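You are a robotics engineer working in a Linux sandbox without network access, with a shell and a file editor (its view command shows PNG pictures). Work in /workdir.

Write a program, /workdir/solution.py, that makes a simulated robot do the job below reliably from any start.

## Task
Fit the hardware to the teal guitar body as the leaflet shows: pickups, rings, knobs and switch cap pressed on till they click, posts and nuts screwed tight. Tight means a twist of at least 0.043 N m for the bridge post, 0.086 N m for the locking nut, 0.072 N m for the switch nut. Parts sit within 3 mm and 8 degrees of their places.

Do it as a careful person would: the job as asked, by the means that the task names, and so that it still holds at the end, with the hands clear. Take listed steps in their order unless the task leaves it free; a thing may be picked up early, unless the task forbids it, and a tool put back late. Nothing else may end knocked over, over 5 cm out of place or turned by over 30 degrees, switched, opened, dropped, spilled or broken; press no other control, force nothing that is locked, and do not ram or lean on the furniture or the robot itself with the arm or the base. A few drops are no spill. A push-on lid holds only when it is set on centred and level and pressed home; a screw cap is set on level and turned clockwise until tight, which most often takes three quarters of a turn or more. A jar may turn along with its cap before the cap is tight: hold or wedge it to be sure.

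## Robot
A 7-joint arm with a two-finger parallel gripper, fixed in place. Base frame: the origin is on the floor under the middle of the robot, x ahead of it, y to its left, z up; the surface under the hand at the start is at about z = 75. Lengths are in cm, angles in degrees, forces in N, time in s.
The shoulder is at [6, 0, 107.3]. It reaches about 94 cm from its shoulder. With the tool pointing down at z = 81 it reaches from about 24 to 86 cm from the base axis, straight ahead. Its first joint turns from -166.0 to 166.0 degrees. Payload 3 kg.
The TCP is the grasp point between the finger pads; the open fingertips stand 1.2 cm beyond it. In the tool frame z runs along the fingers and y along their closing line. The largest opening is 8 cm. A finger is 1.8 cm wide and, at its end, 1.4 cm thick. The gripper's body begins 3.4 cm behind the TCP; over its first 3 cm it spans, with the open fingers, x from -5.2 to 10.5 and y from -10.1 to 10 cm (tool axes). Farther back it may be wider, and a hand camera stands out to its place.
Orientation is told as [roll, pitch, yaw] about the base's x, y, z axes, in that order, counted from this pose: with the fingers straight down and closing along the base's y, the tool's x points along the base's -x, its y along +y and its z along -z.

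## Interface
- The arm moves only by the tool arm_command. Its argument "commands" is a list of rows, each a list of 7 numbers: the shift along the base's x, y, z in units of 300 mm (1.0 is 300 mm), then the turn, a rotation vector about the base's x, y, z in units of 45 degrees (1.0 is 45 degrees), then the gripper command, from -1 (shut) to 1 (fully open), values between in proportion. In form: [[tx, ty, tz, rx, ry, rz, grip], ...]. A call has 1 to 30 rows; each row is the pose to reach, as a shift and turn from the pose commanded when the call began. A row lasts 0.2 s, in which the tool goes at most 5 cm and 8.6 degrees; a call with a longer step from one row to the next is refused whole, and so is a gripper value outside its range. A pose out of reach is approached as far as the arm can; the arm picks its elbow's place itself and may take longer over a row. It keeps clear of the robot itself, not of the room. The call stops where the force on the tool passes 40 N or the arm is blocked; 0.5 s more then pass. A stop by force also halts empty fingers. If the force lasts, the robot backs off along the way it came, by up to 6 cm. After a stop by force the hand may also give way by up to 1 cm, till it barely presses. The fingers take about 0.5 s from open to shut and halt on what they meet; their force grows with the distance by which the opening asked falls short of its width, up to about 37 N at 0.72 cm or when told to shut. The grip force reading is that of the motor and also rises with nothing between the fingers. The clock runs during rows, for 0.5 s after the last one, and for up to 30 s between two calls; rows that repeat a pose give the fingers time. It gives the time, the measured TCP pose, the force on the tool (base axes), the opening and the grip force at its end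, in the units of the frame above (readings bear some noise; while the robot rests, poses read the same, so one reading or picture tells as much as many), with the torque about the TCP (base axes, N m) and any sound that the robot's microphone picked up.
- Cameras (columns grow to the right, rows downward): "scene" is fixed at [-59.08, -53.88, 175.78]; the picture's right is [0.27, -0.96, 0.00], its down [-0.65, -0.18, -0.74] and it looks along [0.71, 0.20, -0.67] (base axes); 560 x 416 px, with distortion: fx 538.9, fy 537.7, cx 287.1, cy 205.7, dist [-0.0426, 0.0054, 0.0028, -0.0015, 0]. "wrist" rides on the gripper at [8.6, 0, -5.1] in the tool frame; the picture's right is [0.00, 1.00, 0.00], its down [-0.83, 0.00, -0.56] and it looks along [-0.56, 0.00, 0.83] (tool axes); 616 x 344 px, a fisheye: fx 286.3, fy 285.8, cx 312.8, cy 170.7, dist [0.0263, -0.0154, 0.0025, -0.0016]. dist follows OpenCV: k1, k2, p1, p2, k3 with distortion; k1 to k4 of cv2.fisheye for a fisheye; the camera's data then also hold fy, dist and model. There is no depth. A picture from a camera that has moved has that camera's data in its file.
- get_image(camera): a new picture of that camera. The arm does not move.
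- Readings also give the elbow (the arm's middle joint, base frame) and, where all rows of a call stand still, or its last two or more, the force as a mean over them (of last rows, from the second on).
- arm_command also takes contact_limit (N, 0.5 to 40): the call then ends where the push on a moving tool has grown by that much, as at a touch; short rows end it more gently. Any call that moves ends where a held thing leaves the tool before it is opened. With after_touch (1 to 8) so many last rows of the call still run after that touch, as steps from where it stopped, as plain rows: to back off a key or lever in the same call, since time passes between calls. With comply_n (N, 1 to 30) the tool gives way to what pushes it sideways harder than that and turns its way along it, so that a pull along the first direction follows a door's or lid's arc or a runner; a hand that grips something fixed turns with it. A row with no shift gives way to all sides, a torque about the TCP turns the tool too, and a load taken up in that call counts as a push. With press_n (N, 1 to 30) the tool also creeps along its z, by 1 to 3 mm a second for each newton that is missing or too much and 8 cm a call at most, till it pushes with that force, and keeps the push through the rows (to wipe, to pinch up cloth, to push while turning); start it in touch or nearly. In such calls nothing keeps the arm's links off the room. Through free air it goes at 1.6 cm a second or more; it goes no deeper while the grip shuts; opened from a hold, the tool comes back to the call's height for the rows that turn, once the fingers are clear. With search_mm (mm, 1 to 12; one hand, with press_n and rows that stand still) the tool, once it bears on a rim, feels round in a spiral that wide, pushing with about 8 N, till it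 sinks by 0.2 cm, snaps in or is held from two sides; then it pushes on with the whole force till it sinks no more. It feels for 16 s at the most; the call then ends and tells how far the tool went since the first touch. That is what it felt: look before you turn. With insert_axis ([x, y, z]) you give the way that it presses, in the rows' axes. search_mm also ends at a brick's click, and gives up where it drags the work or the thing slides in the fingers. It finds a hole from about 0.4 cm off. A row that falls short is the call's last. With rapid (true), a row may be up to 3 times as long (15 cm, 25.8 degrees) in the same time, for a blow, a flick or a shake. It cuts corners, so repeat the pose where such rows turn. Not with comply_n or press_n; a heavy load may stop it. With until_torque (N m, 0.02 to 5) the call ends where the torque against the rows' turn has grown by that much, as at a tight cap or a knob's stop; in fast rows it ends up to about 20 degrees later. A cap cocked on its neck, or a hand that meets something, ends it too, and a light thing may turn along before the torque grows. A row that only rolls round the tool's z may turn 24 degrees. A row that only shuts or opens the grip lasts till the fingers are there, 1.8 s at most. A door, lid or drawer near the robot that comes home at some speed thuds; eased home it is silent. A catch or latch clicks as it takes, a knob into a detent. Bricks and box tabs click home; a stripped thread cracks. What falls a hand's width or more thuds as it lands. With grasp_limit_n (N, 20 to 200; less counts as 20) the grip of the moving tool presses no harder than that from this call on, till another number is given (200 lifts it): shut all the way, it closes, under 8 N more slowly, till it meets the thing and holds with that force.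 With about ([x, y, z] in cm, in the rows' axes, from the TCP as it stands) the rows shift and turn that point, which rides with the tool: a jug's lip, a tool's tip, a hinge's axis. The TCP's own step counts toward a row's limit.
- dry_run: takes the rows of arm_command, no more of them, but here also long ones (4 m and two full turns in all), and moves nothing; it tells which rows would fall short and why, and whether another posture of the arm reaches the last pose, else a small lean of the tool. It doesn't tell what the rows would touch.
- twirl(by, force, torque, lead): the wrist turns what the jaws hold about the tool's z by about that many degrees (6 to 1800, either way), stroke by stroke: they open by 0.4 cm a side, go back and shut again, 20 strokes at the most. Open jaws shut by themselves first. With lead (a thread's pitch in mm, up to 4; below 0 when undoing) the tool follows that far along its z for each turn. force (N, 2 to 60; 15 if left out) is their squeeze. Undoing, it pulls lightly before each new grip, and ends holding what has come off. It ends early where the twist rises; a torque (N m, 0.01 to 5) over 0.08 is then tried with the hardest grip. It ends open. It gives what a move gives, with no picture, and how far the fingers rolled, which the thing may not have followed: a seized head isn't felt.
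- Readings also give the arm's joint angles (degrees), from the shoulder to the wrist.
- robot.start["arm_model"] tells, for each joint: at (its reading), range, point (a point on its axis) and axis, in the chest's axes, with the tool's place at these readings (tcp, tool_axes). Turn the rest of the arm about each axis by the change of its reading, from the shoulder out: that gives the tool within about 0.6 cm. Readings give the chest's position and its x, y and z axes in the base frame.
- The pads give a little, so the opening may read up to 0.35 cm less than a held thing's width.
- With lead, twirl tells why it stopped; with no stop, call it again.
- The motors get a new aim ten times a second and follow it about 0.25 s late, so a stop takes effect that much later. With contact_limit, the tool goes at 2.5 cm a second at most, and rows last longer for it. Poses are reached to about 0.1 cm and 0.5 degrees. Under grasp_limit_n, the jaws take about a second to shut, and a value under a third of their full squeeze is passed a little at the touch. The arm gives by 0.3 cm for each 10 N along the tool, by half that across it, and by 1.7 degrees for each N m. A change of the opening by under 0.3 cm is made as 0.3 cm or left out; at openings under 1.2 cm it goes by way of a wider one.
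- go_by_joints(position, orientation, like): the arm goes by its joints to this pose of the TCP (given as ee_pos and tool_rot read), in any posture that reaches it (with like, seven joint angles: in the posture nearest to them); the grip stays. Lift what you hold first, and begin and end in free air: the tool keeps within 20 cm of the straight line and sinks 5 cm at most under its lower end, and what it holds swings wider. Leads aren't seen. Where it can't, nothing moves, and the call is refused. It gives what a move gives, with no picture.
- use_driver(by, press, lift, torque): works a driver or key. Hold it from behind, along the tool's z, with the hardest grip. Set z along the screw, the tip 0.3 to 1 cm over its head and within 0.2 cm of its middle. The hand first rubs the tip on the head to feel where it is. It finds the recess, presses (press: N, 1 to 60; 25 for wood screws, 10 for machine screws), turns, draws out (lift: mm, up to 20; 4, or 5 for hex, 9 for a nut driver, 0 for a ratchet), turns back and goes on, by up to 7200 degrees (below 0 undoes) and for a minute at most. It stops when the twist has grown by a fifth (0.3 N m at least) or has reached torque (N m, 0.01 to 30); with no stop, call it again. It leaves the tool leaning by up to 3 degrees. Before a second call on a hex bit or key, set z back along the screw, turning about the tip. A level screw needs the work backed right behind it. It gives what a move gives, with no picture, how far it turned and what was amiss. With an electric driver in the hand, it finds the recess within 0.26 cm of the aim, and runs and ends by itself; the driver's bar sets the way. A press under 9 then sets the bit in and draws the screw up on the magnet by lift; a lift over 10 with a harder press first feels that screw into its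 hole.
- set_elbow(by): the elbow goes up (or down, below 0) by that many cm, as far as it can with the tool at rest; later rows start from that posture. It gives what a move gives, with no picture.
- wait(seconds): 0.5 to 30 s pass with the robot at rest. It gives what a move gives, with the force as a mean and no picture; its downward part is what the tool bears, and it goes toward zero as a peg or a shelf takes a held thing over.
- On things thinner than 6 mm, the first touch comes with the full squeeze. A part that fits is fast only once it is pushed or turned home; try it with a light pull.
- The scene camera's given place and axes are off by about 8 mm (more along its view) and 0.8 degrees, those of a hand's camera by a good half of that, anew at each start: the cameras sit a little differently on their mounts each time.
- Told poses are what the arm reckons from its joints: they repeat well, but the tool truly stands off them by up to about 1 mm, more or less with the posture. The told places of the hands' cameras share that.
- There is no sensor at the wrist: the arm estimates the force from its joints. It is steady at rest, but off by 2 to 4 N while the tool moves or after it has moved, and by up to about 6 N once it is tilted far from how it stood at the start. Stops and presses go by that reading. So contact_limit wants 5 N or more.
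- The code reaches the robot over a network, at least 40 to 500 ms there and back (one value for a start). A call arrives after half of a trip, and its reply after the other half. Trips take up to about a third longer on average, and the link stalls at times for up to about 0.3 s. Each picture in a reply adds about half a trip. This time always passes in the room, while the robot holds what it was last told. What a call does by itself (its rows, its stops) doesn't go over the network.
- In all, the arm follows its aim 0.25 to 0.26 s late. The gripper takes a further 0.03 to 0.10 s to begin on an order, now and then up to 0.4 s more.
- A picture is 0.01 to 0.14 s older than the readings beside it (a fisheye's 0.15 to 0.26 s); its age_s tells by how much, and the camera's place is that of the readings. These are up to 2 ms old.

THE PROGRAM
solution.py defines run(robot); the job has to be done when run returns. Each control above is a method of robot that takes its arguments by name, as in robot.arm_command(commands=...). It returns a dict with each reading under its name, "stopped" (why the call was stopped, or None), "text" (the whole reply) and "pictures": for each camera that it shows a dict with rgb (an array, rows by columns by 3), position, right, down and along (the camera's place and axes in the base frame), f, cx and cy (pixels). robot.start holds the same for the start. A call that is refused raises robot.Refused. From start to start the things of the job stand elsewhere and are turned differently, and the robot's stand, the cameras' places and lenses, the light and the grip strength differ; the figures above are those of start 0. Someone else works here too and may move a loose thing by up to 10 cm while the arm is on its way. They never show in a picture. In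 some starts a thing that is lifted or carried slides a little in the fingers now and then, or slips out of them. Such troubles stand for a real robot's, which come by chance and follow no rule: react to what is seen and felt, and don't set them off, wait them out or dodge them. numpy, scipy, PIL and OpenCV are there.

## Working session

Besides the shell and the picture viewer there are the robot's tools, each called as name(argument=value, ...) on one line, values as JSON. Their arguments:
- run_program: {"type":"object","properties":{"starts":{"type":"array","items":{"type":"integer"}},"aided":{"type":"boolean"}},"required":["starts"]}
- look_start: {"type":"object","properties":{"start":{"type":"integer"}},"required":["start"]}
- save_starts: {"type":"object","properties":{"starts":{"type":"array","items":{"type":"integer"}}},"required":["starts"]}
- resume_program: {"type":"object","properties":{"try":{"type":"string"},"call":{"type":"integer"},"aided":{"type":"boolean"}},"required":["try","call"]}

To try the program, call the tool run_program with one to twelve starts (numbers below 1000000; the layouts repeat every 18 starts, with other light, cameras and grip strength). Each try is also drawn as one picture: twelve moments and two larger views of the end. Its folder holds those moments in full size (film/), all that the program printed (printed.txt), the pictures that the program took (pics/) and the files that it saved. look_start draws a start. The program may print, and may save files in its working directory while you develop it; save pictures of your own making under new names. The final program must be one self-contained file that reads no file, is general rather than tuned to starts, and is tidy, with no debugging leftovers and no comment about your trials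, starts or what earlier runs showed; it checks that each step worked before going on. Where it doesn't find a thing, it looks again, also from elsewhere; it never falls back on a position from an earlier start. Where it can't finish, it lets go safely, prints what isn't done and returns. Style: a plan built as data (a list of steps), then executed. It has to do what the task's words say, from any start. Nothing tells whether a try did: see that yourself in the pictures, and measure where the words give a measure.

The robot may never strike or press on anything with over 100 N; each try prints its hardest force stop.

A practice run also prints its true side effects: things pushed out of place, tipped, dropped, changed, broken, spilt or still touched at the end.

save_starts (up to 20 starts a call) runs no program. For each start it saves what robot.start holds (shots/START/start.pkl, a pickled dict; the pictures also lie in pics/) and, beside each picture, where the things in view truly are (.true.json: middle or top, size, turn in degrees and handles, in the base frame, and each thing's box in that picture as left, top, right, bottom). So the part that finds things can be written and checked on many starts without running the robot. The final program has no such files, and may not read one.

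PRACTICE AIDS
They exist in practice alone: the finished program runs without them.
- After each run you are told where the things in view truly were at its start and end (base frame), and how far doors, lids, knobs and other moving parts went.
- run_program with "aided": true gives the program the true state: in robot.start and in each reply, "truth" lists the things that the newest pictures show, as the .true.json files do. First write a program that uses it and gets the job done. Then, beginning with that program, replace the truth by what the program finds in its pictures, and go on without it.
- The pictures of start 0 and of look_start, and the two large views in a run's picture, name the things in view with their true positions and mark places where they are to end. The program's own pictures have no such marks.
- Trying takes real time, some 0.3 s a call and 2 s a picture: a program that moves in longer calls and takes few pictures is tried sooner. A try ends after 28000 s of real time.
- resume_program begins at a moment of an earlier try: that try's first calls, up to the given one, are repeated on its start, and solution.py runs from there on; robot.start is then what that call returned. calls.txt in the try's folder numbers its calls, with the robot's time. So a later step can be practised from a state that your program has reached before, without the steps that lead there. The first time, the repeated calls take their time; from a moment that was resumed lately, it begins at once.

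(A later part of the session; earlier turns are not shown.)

```bash
cd /workdir; cat src/70_grasp.py src/75_eye.py
```

```text
# ---------------------------------------------------------------- choosing how to take a part and where to put it

PITCHES = np.arange(-28, 53, 4)
SNUG, ROOMY = 0.35, 0.7
TOPPLE_MARGIN = 0.9


class Grasp:
    """The tool's frame at a part, the part's width between the jaws, and the opening on the way there."""

    def __init__(self, tool, width, slack):
        self.tool, self.width, self.opening = tool, width, min(width + 2 * slack, WIDE_OPEN)

    @property
    def away(self):
        """The steepest way up between the jaws."""
        return unit(Z - self.tool.R[:, 1] * self.tool.R[2, 1])


def hand_points(width, slack):
    """The hand about to shut on something, with the room that the jaws shut through."""
    return np.vstack([finger_points(min(width + 2 * slack, WIDE_OPEN)), PALM_POINTS,
                      grid(np.linspace(-PAD, PAD, 5), (-width / 2 - 0.1, width / 2 + 0.1), (TIP, 0.6, 0))])


def gaps(relief, places, turns, points, margin):
    """How far these points stay above the relief in each of many poses."""
    points = points.astype(np.float32)
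    return np.concatenate([relief.gap(points @ turns[i:i + 500].transpose(0, 2, 1) + places[i:i + 500, None], margin)
                           for i in range(0, len(places), 500)] + [[]])


def reachable(arm, tool, away=Z):
    return all(arm.posture(tool_pose(Frame(tool.p + height * away, tool.R))) for height in (0, 4))


def hand_turn(closing, pitch=0):
    """The tool's axes for jaws that close along this line."""
    down = unit(closing * closing[2] - Z)
    return np.c_[np.cross(closing, down), closing, down] @ turn(Y, pitch)


def closing_lines(shape, frame):
    """The lines, near to level, along which the jaws can hold a part: each with the width and the spots that bear."""
    lines = []
    for axis in (0, 2) if shape.round else (0, 1, 2):
        width, radial = shape.size[axis], shape.round and axis == 0
        across = [np.arange(0.05 - size / 2, size / 2, max(0.1, size / 30)) for size in shape.size]
        across[axis] = [width / 2 - 0.06]
        across[1] = [0] if radial else across[1]
        spots = grid(*across)
        spots = spots[shape.material(*spots.T) != AIR]
        spots[:, axis] = 0
        if radial:
            level = np.cross(frame.up, Z) if abs(frame.up[2]) < 0.999 else X
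            ways = [turn(frame.up, spin) @ unit(level) for spin in range(0, 360, 15)]
        else:
            ways = [frame.R[:, axis], -frame.R[:, axis]]
        lines += [(way, width, frame(spots)) for way in ways if abs(way[2]) < 0.5 and width < WIDE_OPEN - 0.8]
    return lines


def possible_grasps(part, closing, spots):
    """Poses of the tool in which the pads bear well on these spots, and what speaks against each."""
    level = hand_turn(closing)
    reach = np.abs((spots - part.frame.p) @ level[:, 0]).max() + PAD
    offsets = grid(np.linspace(-reach, reach, 17), [0], np.arange(-2.4, 0.8, 0.14)) @ level.T
    places = part.frame.p + np.tile(offsets, (len(PITCHES), 1))
    turns = np.repeat([hand_turn(closing, pitch) for pitch in PITCHES], len(offsets), 0)
    local = (spots[::1 + len(spots) // 150] - places[:, None]) @ turns
    depth = np.minimum(PAD - np.abs(local[..., 0]), np.minimum(TIP - local[..., 2], local[..., 2] + 1.0))
    bearing = np.sort(depth)[:, -min(4, depth.shape[1])]
    off_middle = np.abs((places + 0.6 * turns[..., 2] - part.frame.p) @ level[:, 0])
    cost = 4 * np.maximum(0.5 - bearing, 0) + 0.7 * off_middle + np.repeat(np.abs(PITCHES), len(offsets)) / 60 + 3 * abs(closing[2])
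    return places[bearing > 0.1], turns[bearing > 0.1], cost[bearing > 0.1]


def best_setting_down(part, places, turns, hand):
    """For each grasp, the tool's pitch at which the part is set down nearest to upright, and what speaks against it."""
    shape, frame = part.shape, part.frame
    spots, best = frame(shape.skin(2)[0]), np.tile([np.inf, 0.0], (len(places), 1))
    for pitch in PITCHES:
        up_in_tool = hand_turn(Y, pitch)[2]
        up = turns @ up_in_tool
        lean, rest = shape.nearest_rest(up @ frame.R)
        drop = (spots @ up.T).min(0) - (places * up).sum(1) - (hand @ up_in_tool).min() + 0.1
        steps_left = np.degrees(np.arccos(np.abs(rest[:, 2]) if shape.reversible else rest[:, 2])) / 10
        cost = steps_left + lean / 6 + 6 * np.maximum(drop + 0.1, 0) + abs(pitch) / 60
        cost[(lean > 13) | (drop > 0.45)] = np.inf
        better = cost < best[:, 0]
        best[better] = np.c_[cost, np.full(len(cost), pitch)][better]
    return best.T


def grasps_for_turning(arm, relief, part, chance):
    """Clear grasps within reach, the best first, each with the tool's pitch for setting the part down."""
    found = []
    for closing, width, spots in closing_lines(part.shape, part.frame):
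        places, turns, cost = possible_grasps(part, closing, spots)
        snug, roomy = hand_points(width, SNUG), hand_points(width, ROOMY)
        clear = gaps(relief, places, turns, snug, 0.1) > 0.1
        if clear.any():
            places, turns, cost = places[clear], turns[clear], cost[clear]
            down_cost, pitches = best_setting_down(part, places, turns, snug)
            room = gaps(relief, places, turns, roomy, 0.4) > 0.1
            cost += down_cost + 1.5 * ~room + 2.5 * (gaps(relief, places, turns, snug, 0.3) < 0.1) + (width > 6) + chance.uniform(0, 0.5)
            for _, i in {turns[i].tobytes(): i for i in np.argsort(-cost) if cost[i] < np.inf}.items():
                found.append((cost[i], Grasp(Frame(places[i], turns[i]), width, ROOMY if room[i] else SNUG), pitches[i]))
    for _, grasp, pitch in sorted(found, key=lambda entry: entry[0]):
        if reachable(arm, grasp.tool, grasp.away):
            yield grasp, pitch


def grasp_for_fitting(arm, relief, part, width, tips, pitch):
    """A grasp of an upright part across this width, with the tips this far over its foot; None if there is no room."""
    shape, frame = part.shape, part.frame
    if not shape.upright(frame):
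        return None
    tip = frame.p + (tips + PAD * np.sin(np.radians(pitch)) - shape.size[2] / 2) * Z
    natural = heading(tip - arm.shoulder)
    yaws = natural + np.arange(-180, 180, 15) if shape.round else frame.yaw + np.array([90, -90])
    for slack, margin in ((ROOMY, 0.4), (SNUG, 0.2)):
        for yaw in sorted(yaws, key=lambda yaw: abs(wrap(yaw - natural))):
            tool = tool_frame(np.r_[tip, 0, pitch, yaw]) @ Frame(-TIP * Z)
            if relief.gap(tool(hand_points(shape.size[0], slack)), margin) > min(tips, 0.1) - 0.1 and reachable(arm, tool):
                return Grasp(tool, width, slack + (shape.size[0] - width) / 2)
    return None


def free_spots(arm, scene, relief, radius, near, chance):
    """Level places on the table and the racks, the best first: with room round them, well in reach, not far off."""
    spots = scene.edge(grid(np.arange(-54, 54), np.arange(-48, 0), [0]))
    spots[:, 2] = relief.height(spots)
    room = np.zeros(len(spots))
    for level in (scene.table, scene.table + RACK_HEIGHT):
        flat = cv2.distanceTransform(np.uint8(np.abs(relief.heights - level) < 0.05), cv2.DIST_L2, 5)
        room = np.maximum(room, flat[relief.cells(spots)] * relief.CELL)
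    distance = np.linalg.norm((spots - arm.shoulder)[:, :2], axis=1)
    cost = (2 * np.maximum(radius + 3.2 - room, 0) + np.maximum(np.abs(distance - 52) - 6, 0) / 3 +
            np.linalg.norm(spots - near, axis=1) / 15 + np.abs(scene.body.local(spots)[:, 1]).clip(12) / 5 + chance.uniform(0, 0.5, len(spots)))
    usable = (room > radius + 0.6) & scene.on_table(spots, radius + 4)
    return spots[usable][np.argsort(cost[usable])]


def any_way_round(arm, spots, pitch):
    """Spots, each with the yaws of the tool to try there. A tool that leans much reaches best from the side."""
    swings = sorted(range(-180, 180, 30), key=lambda swing: abs(abs(swing) - 90 * (abs(pitch) > 20)))
    return [(spot, heading(spot - arm.shoulder) + swing) for spot in spots[:150:5] for swing in swings]


def along_rack_edges(arm, scene, relief, side, chance):
    """Spots at the racks' edges with room to topple a bar, and the yaw that turns this side of the tool outward.

    At a corner the bar's end sticks out, so that the jaws can get at it afterward.
    """
    found = []
    zone = grid(np.arange(-5.2, 7.3, 0.4), np.arange(-4.8, 4.9, 0.4), [0])
    for rack, quarter in itertools.product(scene.racks.values(), range(4)):
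        out, along = np.roll(RACK, quarter) / 2
        for y in np.linspace(1.7 - along, along - 1.7, 9):
            edge = rack @ level_frame(0, 0, 0, 90 * quarter) @ Frame((out, y, 0))
            if relief.gap(edge(zone), 0.4) > -0.05 and scene.on_table(edge(zone), 1).all():
                cost = abs(np.linalg.norm((edge.p - arm.shoulder)[:2]) - 52) / 8 + 3 * (abs(y) < along - 2) + chance.uniform()
                found.append((cost, edge(-TOPPLE_MARGIN * X), edge.yaw - 90 * side))
    return [place[1:] for place in sorted(found, key=lambda place: place[0])]


def ways_to_set_down(arm, relief, places, load, width, pitch):
    """The tool's frames at this pitch in which its load, or else its fingers, just touch one of these places."""
    hand, R = hand_points(width, ROOMY), hand_turn(Y, pitch)
    middle = (load.min(0) + load.max(0)) / 2
    lowest = min((load @ R[2]).min(), (hand @ R[2]).min())
    for spot, yaw in places:
        turned = turn(Z, yaw) @ R
        tool = Frame(spot - (turned @ middle) * (1, 1, 0) - lowest * Z, turned)
        if relief.gap(tool(hand), 0.4) > -0.05 and relief.gap(tool(PALM_POINTS), 1.4) > 0.1 and reachable(arm, tool):
            yield tool


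def come_to_rest(shape, frame, relief):
    """Where a part that is let go of in this frame will lie."""
    rest = shape.nearest_rest(frame.R[2:])[1][0]
    if shape.round:
        rest = turn(Z, heading(frame.R[2])) @ rest
    frame = Frame(frame.p, turned_up(frame.R @ rest) @ frame.R)
    return Frame(frame.p - (frame(shape.points)[:, 2].min() - relief.height(frame.p)) * Z, frame.R)


def leads_on(arm, relief, shape, frame, chance):
    """Whether a part that lies so is upright, or can be turned further toward that."""
    if shape.upright(frame):
        return True
    for grasp, pitch in itertools.islice(grasps_for_turning(arm, relief, Part(shape, None, frame), chance), 1):
        return shape.nearest_rest(hand_turn(Y, pitch)[2:] @ grasp.tool.R.T @ frame.R)[1][0, 2] > frame.up[2] + 0.1
    return False


def way_from_under(relief, part):
    """The least shift that brings a part out from under what overhangs it."""
    points = part.points
    points = points[points[:, 2] > points[:, 2].max() - 0.1] + 0.1 * Z
    if part.shape is RING:
        for shift in disc_of_spots(np.zeros(3), 3, 0.15):
            if relief.gap(points + shift, 0.1) > 0:
                return shift
    return np.zeros(3)


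def way_to_drag(arm, scene, relief, part, chance):
    """A pose of the shut fingers on top of a part, and a shift that takes the part to where it has more room."""
    points, fingers = part.frame(part.shape.skin(2)[0]), hand_points(0, 0)
    level = relief.height(points[points[:, 2].argmin()], -0.2)
    room = cv2.distanceTransform(np.uint8(np.abs(relief.heights - level) < 0.05), cv2.DIST_L2, 5) * relief.CELL
    shifts = np.array([length * turn(Z, angle) @ X for length in (1.5, 2.5, 3.5, 5) for angle in range(0, 360, 20)])
    paths = points + shifts[:, None, None] * np.linspace(0.2, 1, 5)[:, None, None]
    free = relief.gap(paths).min(1) > min(relief.gap(points, 0.1), 0) - 0.15
    free &= scene.on_table(paths[:, -1], 2).all(1)
    distance = np.linalg.norm((part.frame.p + shifts - arm.shoulder)[:, :2], axis=1)
    cost = (np.linalg.norm(shifts, axis=1) / 6 - np.minimum(room[relief.cells(paths[:, -1])].min(1), 2.8) +
            np.maximum(np.abs(distance - 52) - 14, 0) / 3 + chance.uniform(0, 0.3, len(shifts)))
    top = part.points[part.points[:, 2] > part.points[:, 2].max() - 0.15]
    middle = top[np.linalg.norm(top - top.mean(0), axis=1).argmin()]
    place = np.r_[middle[:2], top[:, 2].max() + TIP]
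    for shift in shifts[free][np.argsort(cost[free])][:12]:
        for off, swing in itertools.product((0, 0.4, 0.75), sorted(range(-180, 180, 20), key=abs)):
            pose = np.r_[place + off * unit(shift), 0, 0, heading(place - arm.shoulder) + swing]
            tools = [tool_frame(shifted(pose, share * shift)) for share in (0, 0.5, 1)]
            if all(relief.gap(tool(fingers), 0.2) > 0.15 for tool in tools) and all(reachable(arm, tool) for tool in tools):
                return pose, shift
    raise Trouble(f"the fingers cannot get at the {part.shape.name}")


def attitude_at(arm, body, place):
    """The pitch and yaw of the tool for work at a place on the body. It leans only where the arm cannot do without."""
    for pitch, yaw in itertools.product((0, 12), (body.yaw - 90, body.yaw + 90)):
        if all(arm.posture(np.r_[body((*place, height)), 0, pitch, yaw]) for height in (1, 8)):
            return pitch, yaw
    raise Trouble("a place on the body is out of reach")


# ---------------------------------------------------------------- looking

CALIBRATION_SIGHTS = [(16, 30, 10), (17, 0, 10), (22, 30, 90), (17, 0, 180), (16, 30, 180)]
SURVEY_SIGHTS = [(-7, -11, 0), (6, -11, -45), (8, 0, -90), (6, 11, 0), (-7, 11, 45), (-4, 0, 0)]
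RACK_ABOUT = 34
BARE_SPOT = (5.9, 6.8)


class Eye:
    """Looks with the hand's camera and keeps the scene up to date."""

    def __init__(self, robot, arm):
        self.robot, self.arm = robot, arm
        wrist = View(robot.start["pictures"]["wrist"])
        self.lens, self.mount_error = wrist.moved(arm.tool.inverse @ wrist.frame), Frame()
        self.scene = Scene(self.spot_body())

    def picture(self, load=None):
        view = View(self.robot.get_image(camera="wrist")["pictures"]["wrist"])
        view.usable = unblocked(view, self.arm.tool, self.arm.width, load)
        return view.corrected(self.mount_error)

    def room_picture(self):
        return View(self.robot.get_image(camera="scene")["pictures"]["scene"])

    def look(self, sights, load=None):
        """Pictures for each (target, distance, zenith, azimuth) that the camera can get near to."""
        views, relief = [], self.scene.relief()
        for target, distance, zenith, azimuth in sights:
            for farther, aside in itertools.product((0, 4), (0, 30, -30, 60, -60)):
                pose = viewpoint(self.arm, self.lens, relief, load, target, distance + farther, zenith, azimuth + aside)
                if pose is not None:
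                    travel(self.arm, pose, relief, load)
                    if load is None and self.arm.opening < WIDE_OPEN:
                        self.arm.jaws(WIDE_OPEN)
                    views.append(self.picture(load))
                    break
        return views

    def spot_body(self):
        """The body's frame from afar. Where it does not show, the hand goes aside, high up, and both cameras look again."""
        views = [View(data) for data in self.robot.start["pictures"].values()]
        for bearing in (45, -45, 0):
            body, share = find_body(views)
            if share > 0.35:
                return body
            self.arm.swing_to(*self.arm.posture(np.r_[turn(Z, bearing) @ (48, 0, TABLE_ABOUT + 45), 0, 0, bearing]))
            views += [self.picture(), self.room_picture()]
        body, share = find_body(views)
        if share < 0.25:
            raise Trouble("the body is nowhere to be seen")
        return body

    def view_whole_body(self, load=None):
        body = self.scene.body
        views = self.look([(body.p, 32, 15, body.yaw + 90)], load)
        found, share = find_body(views + [self.room_picture()] * (not views), body)
        if share < 0.5:
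            found = find_body(views + [self.room_picture()])[0]
        self.scene.move_body(level_frame(*found.p[:2], body.p[2], found.yaw))
        return views

    def feel_top(self):
        """The height of the body's top, by a touch with the fingertips."""
        arm, body = self.arm, self.scene.body
        arm.jaws(0)
        travel(arm, np.r_[body((*BARE_SPOT, TIP + 1.5)), 0, attitude_at(arm, body, BARE_SPOT)], self.scene.relief())
        if not arm.touch(2.5):
            raise Trouble("the body's top was not felt")
        return arm.tool(finger_points(0))[:, 2].min()

    def set_up(self):
        """Finds the body, checks the camera against it, and finds the racks, the leaflet and the parts."""
        scene = self.scene
        wide = self.view_whole_body()
        scene.guess_bench()
        close = self.look([(scene.body(BETWEEN_CAVITIES), distance, zenith, scene.body.yaw + azimuth)
                           for distance, zenith, azimuth in CALIBRATION_SIGHTS])
        scene.body, error, count = fit_rims(close, scene.body, scene.blocks(), ALL_UNKNOWNS)
        if count < 180:
            raise Trouble("the body's cavities did not show plainly")
        close, wide = self.correct_mount(error, close, wide)
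        scene.body = level_frame(*scene.body.p[:2], self.feel_top(), scene.body.yaw)
        surveys = {side: self.survey(scene.body((side * RACK_ABOUT, 0, 0))) for side in (NECK, TAIL)}
        wide += self.look([(scene.body((2, -22, 5)), 26, 50, scene.body.yaw + 90)])
        telling = [view for view in wide + surveys[NECK] + surveys[TAIL] if fit_rims([view], scene.body, scene.blocks())[2] > 50]
        scene.body, error, _ = fit_rims(close + telling, scene.body, scene.blocks(), PLACE_AND_MOUNT)
        wide, surveys[NECK], surveys[TAIL] = self.correct_mount(error, wide, surveys[NECK], surveys[TAIL])
        scene.tint = wood_tint(surveys[NECK] + surveys[TAIL])
        scene.edge = find_table_edge(wide + surveys[NECK] + surveys[TAIL], scene.body)[0]
        scene.sheet, scene.sheet_size = find_leaflet(wide + surveys[NECK] + surveys[TAIL], scene.body)[0], LEAFLET
        scene.racks = {side: find_rack(views, scene.body, side)[0] for side, views in surveys.items()}
        for side, views in surveys.items():
            self.take_stock(views, scene.racks[side].p, [part for part in scene.parts if part.side == side and not part.frame])

    def correct_mount(self, error, *batches):
        self.mount_error = self.mount_error @ error
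        return [[view.corrected(error) for view in views] for views in batches]

    def survey(self, centre):
        body = self.scene.body
        x, y, _ = body.local(centre)
        side = 1 if x > 0 else -1
        return self.look([(body((x + side * along, np.clip(y + across, -12, 17), 1 - BODY_THICKNESS)), 23, 18,
                           body.yaw + 90 + side * aside) for along, across, aside in SURVEY_SIGHTS])

    def take_stock(self, views, centre, missing):
        """Checks the loose parts that are known round a place, and looks there for those that are gone or missing."""
        scene = self.scene
        centre = np.r_[centre[:2], scene.table + RACK_HEIGHT + 0.3]
        known = [part for part in scene.others() if not part.seat and np.linalg.norm(part.frame.p - centre) < 17]
        evidence = Evidence(views, scene, centre, 24, 0.1, *known)
        spots = disc_of_spots(centre, 22, 0.5)
        spots = spots[scene.on_table(spots, 0) & (evidence.relief.height(spots) < scene.table + 7)]

        def accept(part, frame, merit, quality):
            if merit < 2.5 or quality < 0.22:
                return False
            part.frame = frame
            evidence.forget(part)
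            return True

        gone = [part for part in known if not accept(part, *evidence.search(part.shape, part.frame.p + NEARBY, 1))]
        for part in sorted(missing + gone, key=scene.parts.index):
            accept(part, *evidence.scan(part.shape, spots))

    def find_again(self, part):
        """Looks round where a part was last seen, then over both racks and the body."""
        scene = self.scene
        centres = [scene.racks[part.side].p, scene.body.p, scene.racks[-part.side].p]
        for centre in [part.last_seen] * (part.last_seen is not None) + centres:
            self.take_stock(self.survey(centre), centre, [part])
            if part.frame:
                return
        raise Trouble(f"the {part.shape.name} is nowhere to be seen")

    def look_closely(self, part):
        """A loose part's frame and how well it fits there. In doubt, or where it is not upright, it takes more pictures."""
        shape, frame, views = part.shape, part.frame, []
        for closer_look in (False, True):
            centre, bearing = frame.p, heading(frame.p - self.arm.shoulder)
            if not closer_look:
                sides = [(30, bearing + azimuth) for azimuth in (90, 210, 330)]
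            elif abs(frame.up[2]) < 0.5:
                sides = [(50, heading(frame.up) + azimuth) for azimuth in (0, 180)]
            else:
                sides = [(40, bearing + azimuth) for azimuth in (270, 150, 30)]
            views += self.look([(centre, 15 if shape.radius < 3 else 17, *side) for side in sides])
            evidence = Evidence(views, self.scene, centre, shape.radius + 4, 0.05, part)
            frame, merit, quality = evidence.search(shape, centre + NEARBY)
            if quality < 0.55:
                found = evidence.scan(shape, disc_of_spots(centre, 3.3, 0.3))
                frame, merit, quality = found if found[1] > merit else (frame, merit, quality)
            if quality < 0.2 or (quality > 0.55 and shape.upright(frame) and len(views) > 2):
                break
        return frame, quality

    def locate(self, part):
        """Finds out just how a loose part lies."""
        for least in (0.42, 0.38, 0.34, 0.3):
            if not part.frame:
                self.find_again(part)
            frame, quality = self.look_closely(part)
            if quality > least:
                swapped = part.laid_along is not None and abs(frame.up[2]) < 0.3 and frame.up @ part.laid_along < -0.7
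                part.frame = frame @ Frame(R=turn(Y, 180)) if swapped and part.shape is not POST else frame
                return
            part.lose(part.frame.p)
        raise Trouble(f"the {part.shape.name} does not show plainly")

    def track_body(self, yaw, load):
        """Finds the body anew from over its cavities, with the hand turned as it will be at work."""
        scene = self.scene
        for _ in range(3):
            pose = np.r_[scene.body(BETWEEN_CAVITIES) + turn(Z, yaw) @ (3.5, 0, 9), 0, 0, yaw]
            if self.arm.posture(pose):
                travel(self.arm, pose, scene.relief(), load)
                views = [self.picture(load)]
            else:
                views = self.look([(scene.body(BETWEEN_CAVITIES), 18, 20, yaw + 180)], load)
            body, _, count = fit_rims(views, scene.body, scene.blocks())
            if count > 35:
                return scene.move_body(body)
            self.view_whole_body(load)
        raise Trouble("the body's cavities did not show plainly")
```

```bash
cd /workdir; cat src/80_hand.py src/85_fitting.py src/90_plan.py; cat exp/log.py
```

```text
# ---------------------------------------------------------------- taking, moving and turning parts

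class Hand:
    """hold is the frame of the held part in the tool's frame."""

    def __init__(self, arm, scene):
        self.arm, self.scene, self.chance = arm, scene, np.random.default_rng(0)
        self.part = self.hold = None

    @property
    def load(self):
        return self.hold(self.part.shape.points) if self.part else None

    def go(self, pose):
        return travel(self.arm, pose, self.scene.relief(), self.load)

    def close_on(self, part, grasp):
        """Brings the fingers down round a part and shuts them. Tips that are to be next to the ground feel for it."""
        arm, tool = self.arm, grasp.tool
        arm.jaws(grasp.opening)
        tips = tool(finger_points(grasp.opening))
        above = self.go(tool_pose(Frame(tool.p + (part.points[:, 2].max() - tips[:, 2].min() + 1.2) * grasp.away, tool.R)))
        pose, gap = np.r_[tool.p, above[3:]], self.scene.ground().gap(tips)
        if arm.move(pose, 0.25, contact_limit=6) or arm.move(pose, 0.1, contact_limit=6):
            arm.settle(pose)
        if arm.pose[2] > pose[2] + 0.3:
            arm.move(above, 1.0)
            raise Trouble(f"the fingers met something on their way to the {part.shape.name}")
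        if (gap < 0.2 or arm.stopped) and arm.touch(max(gap, 0) + 0.2):
            arm.shift(np.clip(gap, 0.05, 0.2) * Z)
        if not -0.45 < arm.jaws(0) - grasp.width < 0.25:
            arm.jaws(max(grasp.opening, arm.width + 0.6))
            arm.move(above, 1.0)
            raise Trouble(f"the {part.shape.name} was not between the fingers as expected")

    def take(self, part, grasp):
        """Grips a part and lifts it with a light pull. Tells whether it came free."""
        arm = self.arm
        self.close_on(part, grasp)
        self.part, self.hold = part, arm.tool.inverse @ part.frame
        self.hold.p[1] = 0
        shift = way_from_under(self.scene.relief(part), part)
        part.lose(part.frame.p)
        if shift.any():
            arm.shift(shift, 0.3, contact_limit=6)
        return self.lift(1.5)

    def lift(self, height):
        goal = shifted(self.arm.pose, height * Z)
        return any(self.arm.move(goal, 0.2, contact_limit=7) for _ in range(2))

    def release(self, opening):
        """Opens the jaws and takes the part to stay where they held it."""
        part, self.part = self.part, None
        part.frame = self.arm.tool @ self.hold
        self.arm.jaws(max(opening, self.arm.opening))

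    def set_down(self, tool):
        arm, part, width = self.arm, self.part, self.arm.width
        self.go(tool_pose(Frame(tool.p + 1.2 * Z, tool.R)))
        if arm.touch(2.2) and arm.pose[2] > tool.p[2] + 0.8:
            raise Trouble(f"something is in the way where the {part.shape.name} is to lie")
        self.release(width + 0.5)
        arm.jaws(width + 2 * ROOMY)
        part.laid_along = part.frame.up

    def lay_aside(self):
        """Sets the held part down at a free place, at a pitch near the present one."""
        arm, relief = self.arm, self.scene.relief()
        spots = free_spots(arm, self.scene, relief, self.part.shape.radius, arm.pose[:3], self.chance)
        pitch = np.degrees(np.arcsin(arm.tool.R[2, 0]))
        tool = next(ways_to_set_down(arm, relief, any_way_round(arm, spots, pitch), self.load, arm.width, pitch), None)
        if not tool:
            raise Trouble(f"there is no free place for the {self.part.shape.name}")
        self.set_down(tool)

    def carry(self, part, grasp, tool):
        if not self.take(part, grasp):
            raise Trouble(f"the {part.shape.name} does not come free")
        self.set_down(tool)

    def rearrange(self, part):
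        """Brings a part a step nearer to standing upright in the open."""
        arm, scene, shape, relief = self.arm, self.scene, part.shape, self.scene.relief(part)
        lean, rest = shape.nearest_rest(part.frame.R[2:])
        bar = shape.size[1] > 4 * shape.size[0]
        spots = free_spots(arm, scene, relief, 0.8 * shape.radius, part.frame.p, self.chance)
        for grasp, pitch in itertools.islice(grasps_for_turning(arm, relief, part, self.chance), 8):
            hold = grasp.tool.inverse @ part.frame
            load, under_side = hold(shape.points), -1 if hold.R[1, 2] > 0 else 1
            if bar and rest[0, 2] < 0.5 and lean[0] < 5:
                places = along_rack_edges(arm, scene, relief, under_side, self.chance)
                for tool in ways_to_set_down(arm, relief, places, load, grasp.width, pitch):
                    self.carry(part, grasp, tool)
                    return self.topple(part, under_side * tool.R[:, 1])
            tools = list(itertools.islice(ways_to_set_down(arm, relief, any_way_round(arm, spots, pitch), load, grasp.width, pitch), 0, 30, 3))
            if tools:
                good = (tool for tool in tools if bar or leads_on(arm, relief, shape, come_to_rest(shape, tool @ hold, relief), self.chance))
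                return self.carry(part, grasp, next(good, tools[-1]))
        self.drag(part, relief)

    def topple(self, part, outward):
        """Pushes a bar that lies between the fingers over the rack's edge, so that it comes to lie on its next side."""
        arm = self.arm
        arm.shift(0.1 * Z)
        arm.jaws(part.shape.size[0] + 4)
        arm.shift((2 + TOPPLE_MARGIN + 0.7) * outward, 0.15, contact_limit=8)
        part.frame = Frame(part.frame.p + (TOPPLE_MARGIN + 1) * outward - RACK_HEIGHT * Z, turn(np.cross(Z, outward), 90) @ part.frame.R)
        part.laid_along = None

    def drag(self, part, relief):
        """Slides a part that the jaws cannot get at into the open, with the fingertips on its top."""
        arm = self.arm
        pose, shift = way_to_drag(arm, self.scene, relief, part, self.chance)
        arm.jaws(0)
        self.go(shifted(pose, 1.2 * Z))
        if arm.touch(1.9):
            arm.rest(press_n=6)
            arm.shift(shift, 0.25, press_n=6)
            part.frame, part.laid_along = Frame(part.frame.p + shift, part.frame.R), None

    def get_clear(self):
        """After trouble: a part that is still held is laid aside if it comes free, else left, and the hand rises."""
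        arm = self.arm
        if self.part and arm.opening == 0 and arm.jaws(0) > 0.3 and self.lift(2.5):
            self.lay_aside()
        elif self.part:
            self.part.lose(arm.pose[:3])
            self.part = None
        arm.jaws(arm.width + 0.6)
        arm.shift(3 * Z, 0.5)


# ---------------------------------------------------------------- fitting a part

class Thread(NamedTuple):
    """lead is in mm for each turn, torque in N m."""
    lead: float
    torque: float


LAID, PRESSED = "laid", "pressed"
HOPS = sorted((0.15 * (i * X + j * turn(Z, 60) @ X) for i in range(-3, 4) for j in range(-3, 4) if abs(i + j) < 4),
              key=lambda hop: (round(np.linalg.norm(hop) / 0.15), heading(hop)))[1:]


class Step(NamedTuple):
    """One part to fit at a place on the body.

    The heights are those of the part's foot over the body's top: where it bears on the rim of its mate, under which
    it has entered, and where it is home. tips is how far over the foot the fingertips hold it, pin the width there if
    it is less than the part's, and straddle the opening with which they feel its top at the end.
    """
    shape: Shape
    place: tuple
    fastening: object
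    rim: float
    entered: float
    home: float
    tips: float
    pin: float = 0.0
    straddle: float = 0.0


class Fitter:
    def __init__(self, robot):
        self.arm = Arm(robot)
        self.eye = Eye(robot, self.arm)
        self.scene = self.eye.scene
        self.hand = Hand(self.arm, self.scene)

    def persist(self, action, tries):
        """Does something, and after trouble gets the hand clear and begins it anew."""
        for left in reversed(range(tries)):
            try:
                return action()
            except Trouble as trouble:
                print(f"  trouble: {trouble}")
                self.get_clear()
                if not left:
                    raise

    def get_clear(self):
        for _ in range(3):
            try:
                return self.hand.get_clear()
            except Trouble as trouble:
                print(f"  trouble: {trouble}")

    def fit(self, step, part):
        """A part that is found fast at its place, after trouble, is only fastened further."""
        grasp = self.make_ready(part, step)
        self.arm.clicked = False
        fast = not self.hand.take(part, grasp)
        if not fast:
            self.enter(step)
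        elif not self.at_place(self.arm.tool.p, step):
            raise Trouble(f"the {part.shape.name} does not come free")
        if step.fastening == PRESSED:
            self.press_home()
        elif step.fastening != LAID:
            self.screw_home(step)
        self.hand.release(step.shape.size[0] + 0.5)
        if not (step.fastening == PRESSED and self.arm.clicked):
            self.check_top(step, part)
        if step.fastening == PRESSED and not (self.arm.clicked or fast):
            raise Trouble(f"the {part.shape.name} did not click")
        part.seat = Frame((*step.place, step.home + step.shape.size[2] / 2))
        self.scene.move_body(self.scene.body)
        self.arm.shift(3 * Z, 0.6)

    def at_place(self, point, step):
        return np.linalg.norm(self.scene.body.local(point)[:2] - step.place) < 0.9

    def choose(self, step):
        """Of like parts, one that is ready, else the topmost."""
        def merit(part):
            return 10 * bool(self.fitting_grasp(part, step)) + part.frame.p[2] if part.frame else 0

        return max((part for part in self.scene.parts if part.shape is step.shape and not part.seat), key=merit)

    def fitting_grasp(self, part, step):
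        pitch = attitude_at(self.arm, self.scene.body, step.place)[0]
        return grasp_for_fitting(self.arm, self.scene.relief(part), part, step.pin or step.shape.size[0], step.tips, pitch)

    def make_ready(self, part, step):
        """Moves and turns a part till it stands upright with room for the fingers, and gives the grasp for it."""
        for _ in range(9):
            self.eye.locate(part)
            if self.at_place(part.frame.p, step) and abs(part.frame.up[2]) > 0.95:
                part.frame = Frame(part.frame.p, self.scene.body.R)
            grasp = self.fitting_grasp(part, step)
            if grasp:
                return grasp
            self.hand.rearrange(part)
        raise Trouble(f"the {part.shape.name} would not stand upright")

    def foot(self):
        """The height of the held part's foot over the body's top."""
        return self.arm.tool(self.hand.hold.p)[2] - self.hand.part.shape.size[2] / 2 - self.scene.body.p[2]

    def hover(self, place, height, attitude):
        """Brings the held part's foot to this height over a place on the body."""
        middle = self.scene.body((*place, height + self.hand.part.shape.size[2] / 2))
        return self.hand.go(np.r_[middle - tool_frame([0, 0, 0, 0, *attitude])(self.hand.hold.p), 0, attitude])

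    def gauge(self, attitude):
        """Finds how deep the part sits in the jaws, by a touch of its foot on the body's top."""
        self.hover(BARE_SPOT, 0.8, attitude)
        if not self.arm.touch(1.4) or abs(self.foot()) > 0.6:
            raise Trouble("the part does not sit in the jaws as it should")
        self.hand.hold.p[2] += self.foot()

    def lower(self, step):
        """Lowers the held part till it bears on something. Tells whether it has entered."""
        self.arm.touch(self.foot() - step.home + 0.3)
        return self.foot() < step.entered

    def enter(self, step):
        """Brings the held part to its mate, and seeks the way in where it bears on the rim."""
        scene, shallow = self.scene, step.rim - step.entered < 0.2
        attitude = attitude_at(self.arm, scene.body, step.place)
        start = max(step.rim, scene.relief().height(scene.body((*step.place, 0))) - scene.body.p[2]) + 0.7
        for reach in (3, 5):
            self.eye.track_body(attitude[1], self.hand.load)
            if shallow:
                self.gauge(attitude)
            self.arm.settle(self.hover(step.place, start, attitude))
            if self.lower(step) or (self.hop_in(step) if shallow else self.slide_in(step, reach)):
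                return
            if not self.hand.lift(start - self.foot()):
                return
        raise Trouble(f"the {step.shape.name} did not go in")

    def hop_in(self, step):
        """For a mate too shallow to be felt by sliding: tries place after place round the aim."""
        arm, aim = self.arm, self.arm.pose
        for hop in HOPS:
            above = np.r_[aim[:2] + hop[:2], arm.pose[2] + 0.25, aim[3:]]
            below = shifted(above, (step.entered - self.foot() - 0.6) * Z)
            arm.follow([shifted(arm.pose, 0.25 * Z), above, above] + line(above, below, 0.1), contact_limit=5)
            if self.foot() < step.entered + 0.03 and self.lower(step):
                return True
        return False

    def slide_in(self, step, reach):
        """Pushes lightly and gives way to the sides; where that does not help, feels round in a spiral."""
        for _ in range(3):
            before = self.foot()
            self.arm.rest(4, press_n=6, comply_n=2, insert_axis=[0, 0, -1])
            if self.foot() > max(before - 0.15, step.entered):
                self.arm.rest(3, press_n=5, search_mm=reach, insert_axis=[0, 0, -1])
            if self.lower(step):
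                return True
            if self.foot() > before - 0.15:
                break
        return False

    def press_home(self):
        for force in (22, 29):
            if not self.arm.clicked:
                self.arm.shift(-1.6 * Z, 0.08, contact_limit=force)

    def screw_home(self, step):
        """A part that was held by its pin is turned by its wheel."""
        arm = self.arm
        if step.pin:
            arm.jaws(step.shape.size[0] + 1)
            arm.shift((0.3 - step.tips) * Z, 0.2, contact_limit=6)
            self.hand.hold.p[2] -= step.tips - 0.3
        if not any(arm.twirl(by=720, force=15, **step.fastening._asdict()) for _ in range(5)):
            raise Trouble(f"the {step.shape.name} did not get tight")

    def check_top(self, step, part):
        """Feels that the part's top is where it belongs. One that stands too high is pressed with the fingertips."""
        arm, top = self.arm, self.scene.body.p[2] + step.home + step.shape.size[2]

        def tips():
            return arm.tool((-PAD * (abs(arm.pose[4]) > 5), 0, TIP))

        arm.shift((max(top, part.points[:, 2].max()) + 0.8 - tips()[2]) * Z, 0.5)
        arm.jaws(step.straddle)
        if abs(arm.pose[4]) > 5:
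            arm.shift((part.frame.p - tips()) * (1, 1, 0))
        felt = arm.touch(tips()[2] - top + 0.4)
        if felt and step.fastening == PRESSED and tips()[2] < top + 0.5:
            self.press_home()
        elif felt and step.fastening == LAID and tips()[2] > top + 0.25:
            arm.shift(-1.5 * Z, 0.1, contact_limit=10)
        if not felt or abs(tips()[2] - top) > 0.25:
            raise Trouble(f"the {step.shape.name} is not home")


# ---------------------------------------------------------------- the plan

PLAN = [
    *(Step(POST, place, Thread(0.5, 0.085), rim=0.55, entered=0.47, home=0.08, tips=1.25, pin=0.4) for place in BUSHINGS),
    Step(TAILPIECE, (STUDS[0][0], 0), LAID, rim=2.2, entered=0.8, home=0.33, tips=0.3),
    *(Step(LOCKING_NUT, place, Thread(0.9, 0.12), rim=2.2, entered=2.15, home=1.45, tips=0.3) for place in STUDS),
    Step(BRIDGE, (BUSHINGS[0][0], 0), LAID, rim=2.1, entered=1.45, home=1.07, tips=0.25),
    Step(CHROME_PICKUP, (NECK_CAVITY, 0), PRESSED, rim=0.0, entered=-0.55, home=-1.0, tips=1.35),
    Step(BLACK_PICKUP, (BRIDGE_CAVITY, 0), PRESSED, rim=0.0, entered=-0.55, home=-1.0, tips=1.35),
    *(Step(RING, (x, 0), PRESSED, rim=1.2, entered=0.5, home=0.05, tips=0.25, straddle=4.2) for x in (NECK_CAVITY, BRIDGE_CAVITY)),
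    Step(PLATE, SWITCH, LAID, rim=0.85, entered=0.5, home=0.0, tips=-0.15, straddle=1.9),
    Step(SWITCH_NUT, SWITCH, Thread(1.0, 0.11), rim=0.85, entered=0.8, home=0.2, tips=0.15, straddle=1.25),
    Step(CAP, SWITCH, PRESSED, rim=2.3, entered=2.05, home=1.4, tips=0.5),
    *(Step(KNOB, place, PRESSED, rim=1.15, entered=0.8, home=0.2, tips=0.35) for place in POTS),
]


def run(robot):
    to_do = list(PLAN)
    try:
        fitter = Fitter(robot)
        fitter.persist(fitter.eye.set_up, 3)
        while to_do:
            fitter.persist(functools.partial(fitter.fit, to_do[0], fitter.choose(to_do[0])), 7)
            print(f"fitted: {to_do.pop(0).shape.name}")
        fitter.arm.shift(12 * Z, 3.0)
    except Trouble as trouble:
        print(f"Stopped, since {trouble}. Not done: {', '.join(step.shape.name for step in to_do) or 'nothing'}.")


# ================= development logging
import pickle, time, traceback, builtins
LOG=None; TRUTH=[]; SHOTS=[]; EVID=[]; STATE={}
def L(*a): builtins.print('%6.0f'%STATE.get('t',0),*a,file=LOG,flush=True)
def print(*a): L('##',*a); 
np.set_printoptions(suppress=True,precision=2,linewidth=200)
NM={POST:'bridge post',TAILPIECE:'tailpiece',LOCKING_NUT:'locking nut',BRIDGE:'bridge',CHROME_PICKUP:'chrome pickup',BLACK_PICKUP:'black pickup',RING:'pickup ring',PLATE:'switch plate',SWITCH_NUT:'switch nut',CAP:'switch cap',KNOB:'control knob'}
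def ft(F): return None if F is None else (F.p.copy(),F.R.copy())
def snap(sc): return dict(body=ft(sc.body),edge=ft(sc.edge),sheet=ft(sc.sheet),size=sc.sheet_size,racks={k:ft(v) for k,v in sc.racks.items()},tint=sc.tint,parts=[(ft(p.frame),ft(p.seat)) for p in sc.parts])
def nearest(shape,P):
    T=[t for t in TRUTH if t['name']==NM[shape]]
    return min(T,key=lambda t:np.linalg.norm(t['centre']-P)) if T else None
def wrapm(cls,name,after=None,before=None):
    old=getattr(cls,name)
    def new(self,*a,**k):
        if before: before(self,*a,**k)
        r=old(self,*a,**k)
        if after: after(self,r,*a,**k)
        return r
    setattr(cls,name,new)
class Spy:
    def __init__(s,robot): s._r=robot; s.start=robot.start; s.Refused=robot.Refused; s.n=0
    def __getattr__(s,name):
        f=getattr(s._r,name)
        def g(**k):
            s.n+=1; STATE['n']=s.n
            try: r=f(**k)
            except s.Refused as e: L('REFUSED',name,str(e)[:150]); raise
            if 't' in r: STATE['t']=r['t']
            if name=='get_image':
                if 'truth' in r: TRUTH[:]=r['truth']
                STATE['cam']={a:b for a,b in r['pictures'][k['camera']].items() if a!='rgb'}
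            else:
                o={a:b for a,b in k.items() if a not in('commands','position','orientation','like')}
                ex=[l[:70] for l in r['text'].split('\n') if l.startswith(('heard','the tool went','fingers rolled')) or 'out of reach' in l]
                st=(r['stopped'] or '').replace('the force on the tool changed by as much as','TOUCH')[:60]
                if set(o)-{'contact_limit'} or ex or (st and o.get('contact_limit')!=5):
                    sc=STATE.get('sc'); P=sc.body.local(r['ee_pos']) if sc else r['ee_pos']
                    L('    #%d'%s.n,','.join('%s=%s'%x for x in o.items()),P,'F',np.round(r.get('mean force',r['ft_force']),0),'w',r['grip_width'],*ex,st,np.round(r['joint angles']).astype(int) if name in('twirl','set_elbow') or 'limit' in st else '')
            return r
        return g
def a_pic(s,v,load=None): v.index=len(SHOTS); SHOTS.append(dict(cam=STATE['cam'],n=STATE['n'],pose=s.arm.pose.copy(),width=s.arm.width,truth=list(TRUTH),joints=s.arm.joints.copy(),mount=ft(s.mount_error)))
wrapm(Eye,'picture',a_pic)
def a_ev(s,r,views,scene,centre,reach,cell,*sought): EVID.append(dict(views=[(v.index,ft(v.frame)) for v in views],scene=snap(scene),centre=centre,reach=reach,cell=cell,sought=[scene.parts.index(p) for p in sought],t=STATE['t']))
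wrapm(Evidence,'__init__',a_ev)
def tb():
    b=[t for t in TRUTH if 'body' in t['name']]
    return b and level_frame(*b[0]['centre'][:2],79.2,b[0]['yaw']+180)@Frame((-1.15,-.1,0))
def desc(sc,shape,F):
    t=nearest(shape,F.p); s='%s at %s r%d tilt %.0f'%(shape.name,sc.body.local(F.p).round(1),np.hypot(F.p[0]-6,F.p[1]),angle_between(F.up,Z))
    return s+(' TRUE tilt %d err %s'%(t['tilt'],(F.p-t['centre']).round(1)) if t else '')
def a_close(s,r,part): L('  close e%d'%(len(EVID)-1),desc(s.scene,part.shape,r[0]),'q %.2f'%r[1])
wrapm(Eye,'look_closely',a_close)
def a_stock(s,r,views,centre,missing): L('  stock e%d'%(len(EVID)-1),s.scene.body.local(centre).round(0),len(views),'views; sought',[(p.shape.name,bool(p.frame)) for p in missing] if len(missing)<3 else len(missing),'missing',[p.shape.name for p in s.scene.parts if not p.frame])
wrapm(Eye,'take_stock',a_stock)
def b_setup(s): STATE['sc']=s.scene
def a_setup(s,r): L('set up: body',s.scene.body.p,'yaw %.1f'%s.scene.body.yaw,'r%d'%np.hypot(s.scene.body.p[0]-6,s.scene.body.p[1]),'mount',s.mount_error.p,Rotation.from_matrix(s.mount_error.R).as_rotvec(degrees=True),'cpu %d'%time.process_time())
wrapm(Eye,'set_up',a_setup,b_setup)
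def b_track(s,*a): STATE['b']=s.scene.body
def a_track(s,r,yaw,load):
    b=s.scene.body; h=STATE['hand']; t=h.part and nearest(h.part.shape,s.arm.pose[:3])
    L('  track',STATE['b'].local(b.p)[:2],'%.2f'%wrap(b.yaw-STATE['b'].yaw),'yaw',round(wrap(yaw-b.yaw)),'n',STATE.get('count'),('held true-est %s tilt %d'%(s.arm.tool.local(t['centre'])-h.hold.p,t['tilt'])) if t else '')
wrapm(Eye,'track_body',a_track,b_track)
_fr=fit_rims
def fit_rims(*a):
    r=_fr(*a); STATE['count']=r[2]
    if len(a)>3: L('  calibration',len(a[0]),'views',r[2],'z %.2f'%r[0].p[2],'yaw %.2f'%r[0].yaw)
    return r
def b_fit(s,step,part): STATE['hand']=s.hand; L('FIT',step.shape.name,step.place,'call',STATE['n'],'cpu %d'%time.process_time()); dump()
wrapm(Fitter,'fit',None,b_fit)
def b_set(s,pose): STATE['e0']=(pose-s.pose)[:3]; STATE['n0']=STATE['n']
wrapm(Arm,'settle',lambda s,r,pose:L('   settle',STATE['e0'],(pose-s.pose)[:3],STATE['n']-STATE['n0']),b_set)
wrapm(Fitter,'hop_in',lambda s,r,st:L('  hops',STATE['n']-STATE['h0'],r),lambda s,st:STATE.update(h0=STATE['n']))
wrapm(Fitter,'gauge',lambda s,r,yaw:L('  gauge dz %.2f'%(s.hand.hold.p[2]-STATE['hz'])),lambda s,yaw:STATE.update(hz=s.hand.hold.p[2]))
def a_enter(s,r,step): L('  entered h %.2f'%s.foot(),'off',s.scene.body.local(s.arm.tool(s.hand.hold.p))[:2]-step.place)
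wrapm(Fitter,'enter',a_enter)
def a_touch(s,r,depth):
    h=STATE.get('hand'); sc=STATE['sc']
    L('   touch',r,'tips %.2f'%(s.pose[2]-TIP-sc.body.p[2]),'foot %.2f'%(s.tool(h.load)[:,2].min()-sc.body.p[2]) if h and h.part else '')
wrapm(Arm,'touch',a_touch)
def b_close(s,part,g): L('  grasp pitch %.0f roll %.0f w %.1f open %.1f'%(np.degrees(np.arcsin(g.tool.R[2,0])),np.degrees(np.arcsin(g.tool.R[2,1])),g.width,g.opening),'part in tool',g.tool.local(part.frame.p))
wrapm(Hand,'close_on',lambda s,r,*a:L('   width',s.arm.width),b_close)
wrapm(Hand,'set_down',None,lambda s,tool:L('  set down at',s.scene.body.local(tool.p).round(1),'r%d'%np.hypot(tool.p[0]-6,tool.p[1]),'pitch %.0f'%np.degrees(np.arcsin(tool.R[2,0])),'tilt %.0f'%angle_between((tool@s.hold).up,Z)))
wrapm(Hand,'topple',None,lambda s,*a:L('  TOPPLE'))
wrapm(Hand,'drag',None,lambda s,*a:L('  DRAG'))
def dump(): pickle.dump(dict(shots=SHOTS,evid=EVID,scene=snap(STATE['sc'])),open('log.pkl','wb'))
_run=run
def run(robot):
    global LOG; LOG=open('log.txt','w'); t0=time.time()
    if 'only' in globals(): PLAN[:]=only(robot)
    try: _run(Spy(robot))
    except Exception: L(traceback.format_exc()); builtins.print(traceback.format_exc()[-400:])
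    dump(); L('END cpu %d real %d'%(time.process_time(),time.time()-t0))
    T=[l[7:].strip() for l in open('log.txt') if '##' in l or 'END' in l]
    builtins.print(sum('fitted:' in l for l in T),'fitted,',sum('trouble:' in l for l in T),'troubles;',*[l[:110] for l in T if 'Stopped' in l or 'END' in l])
```

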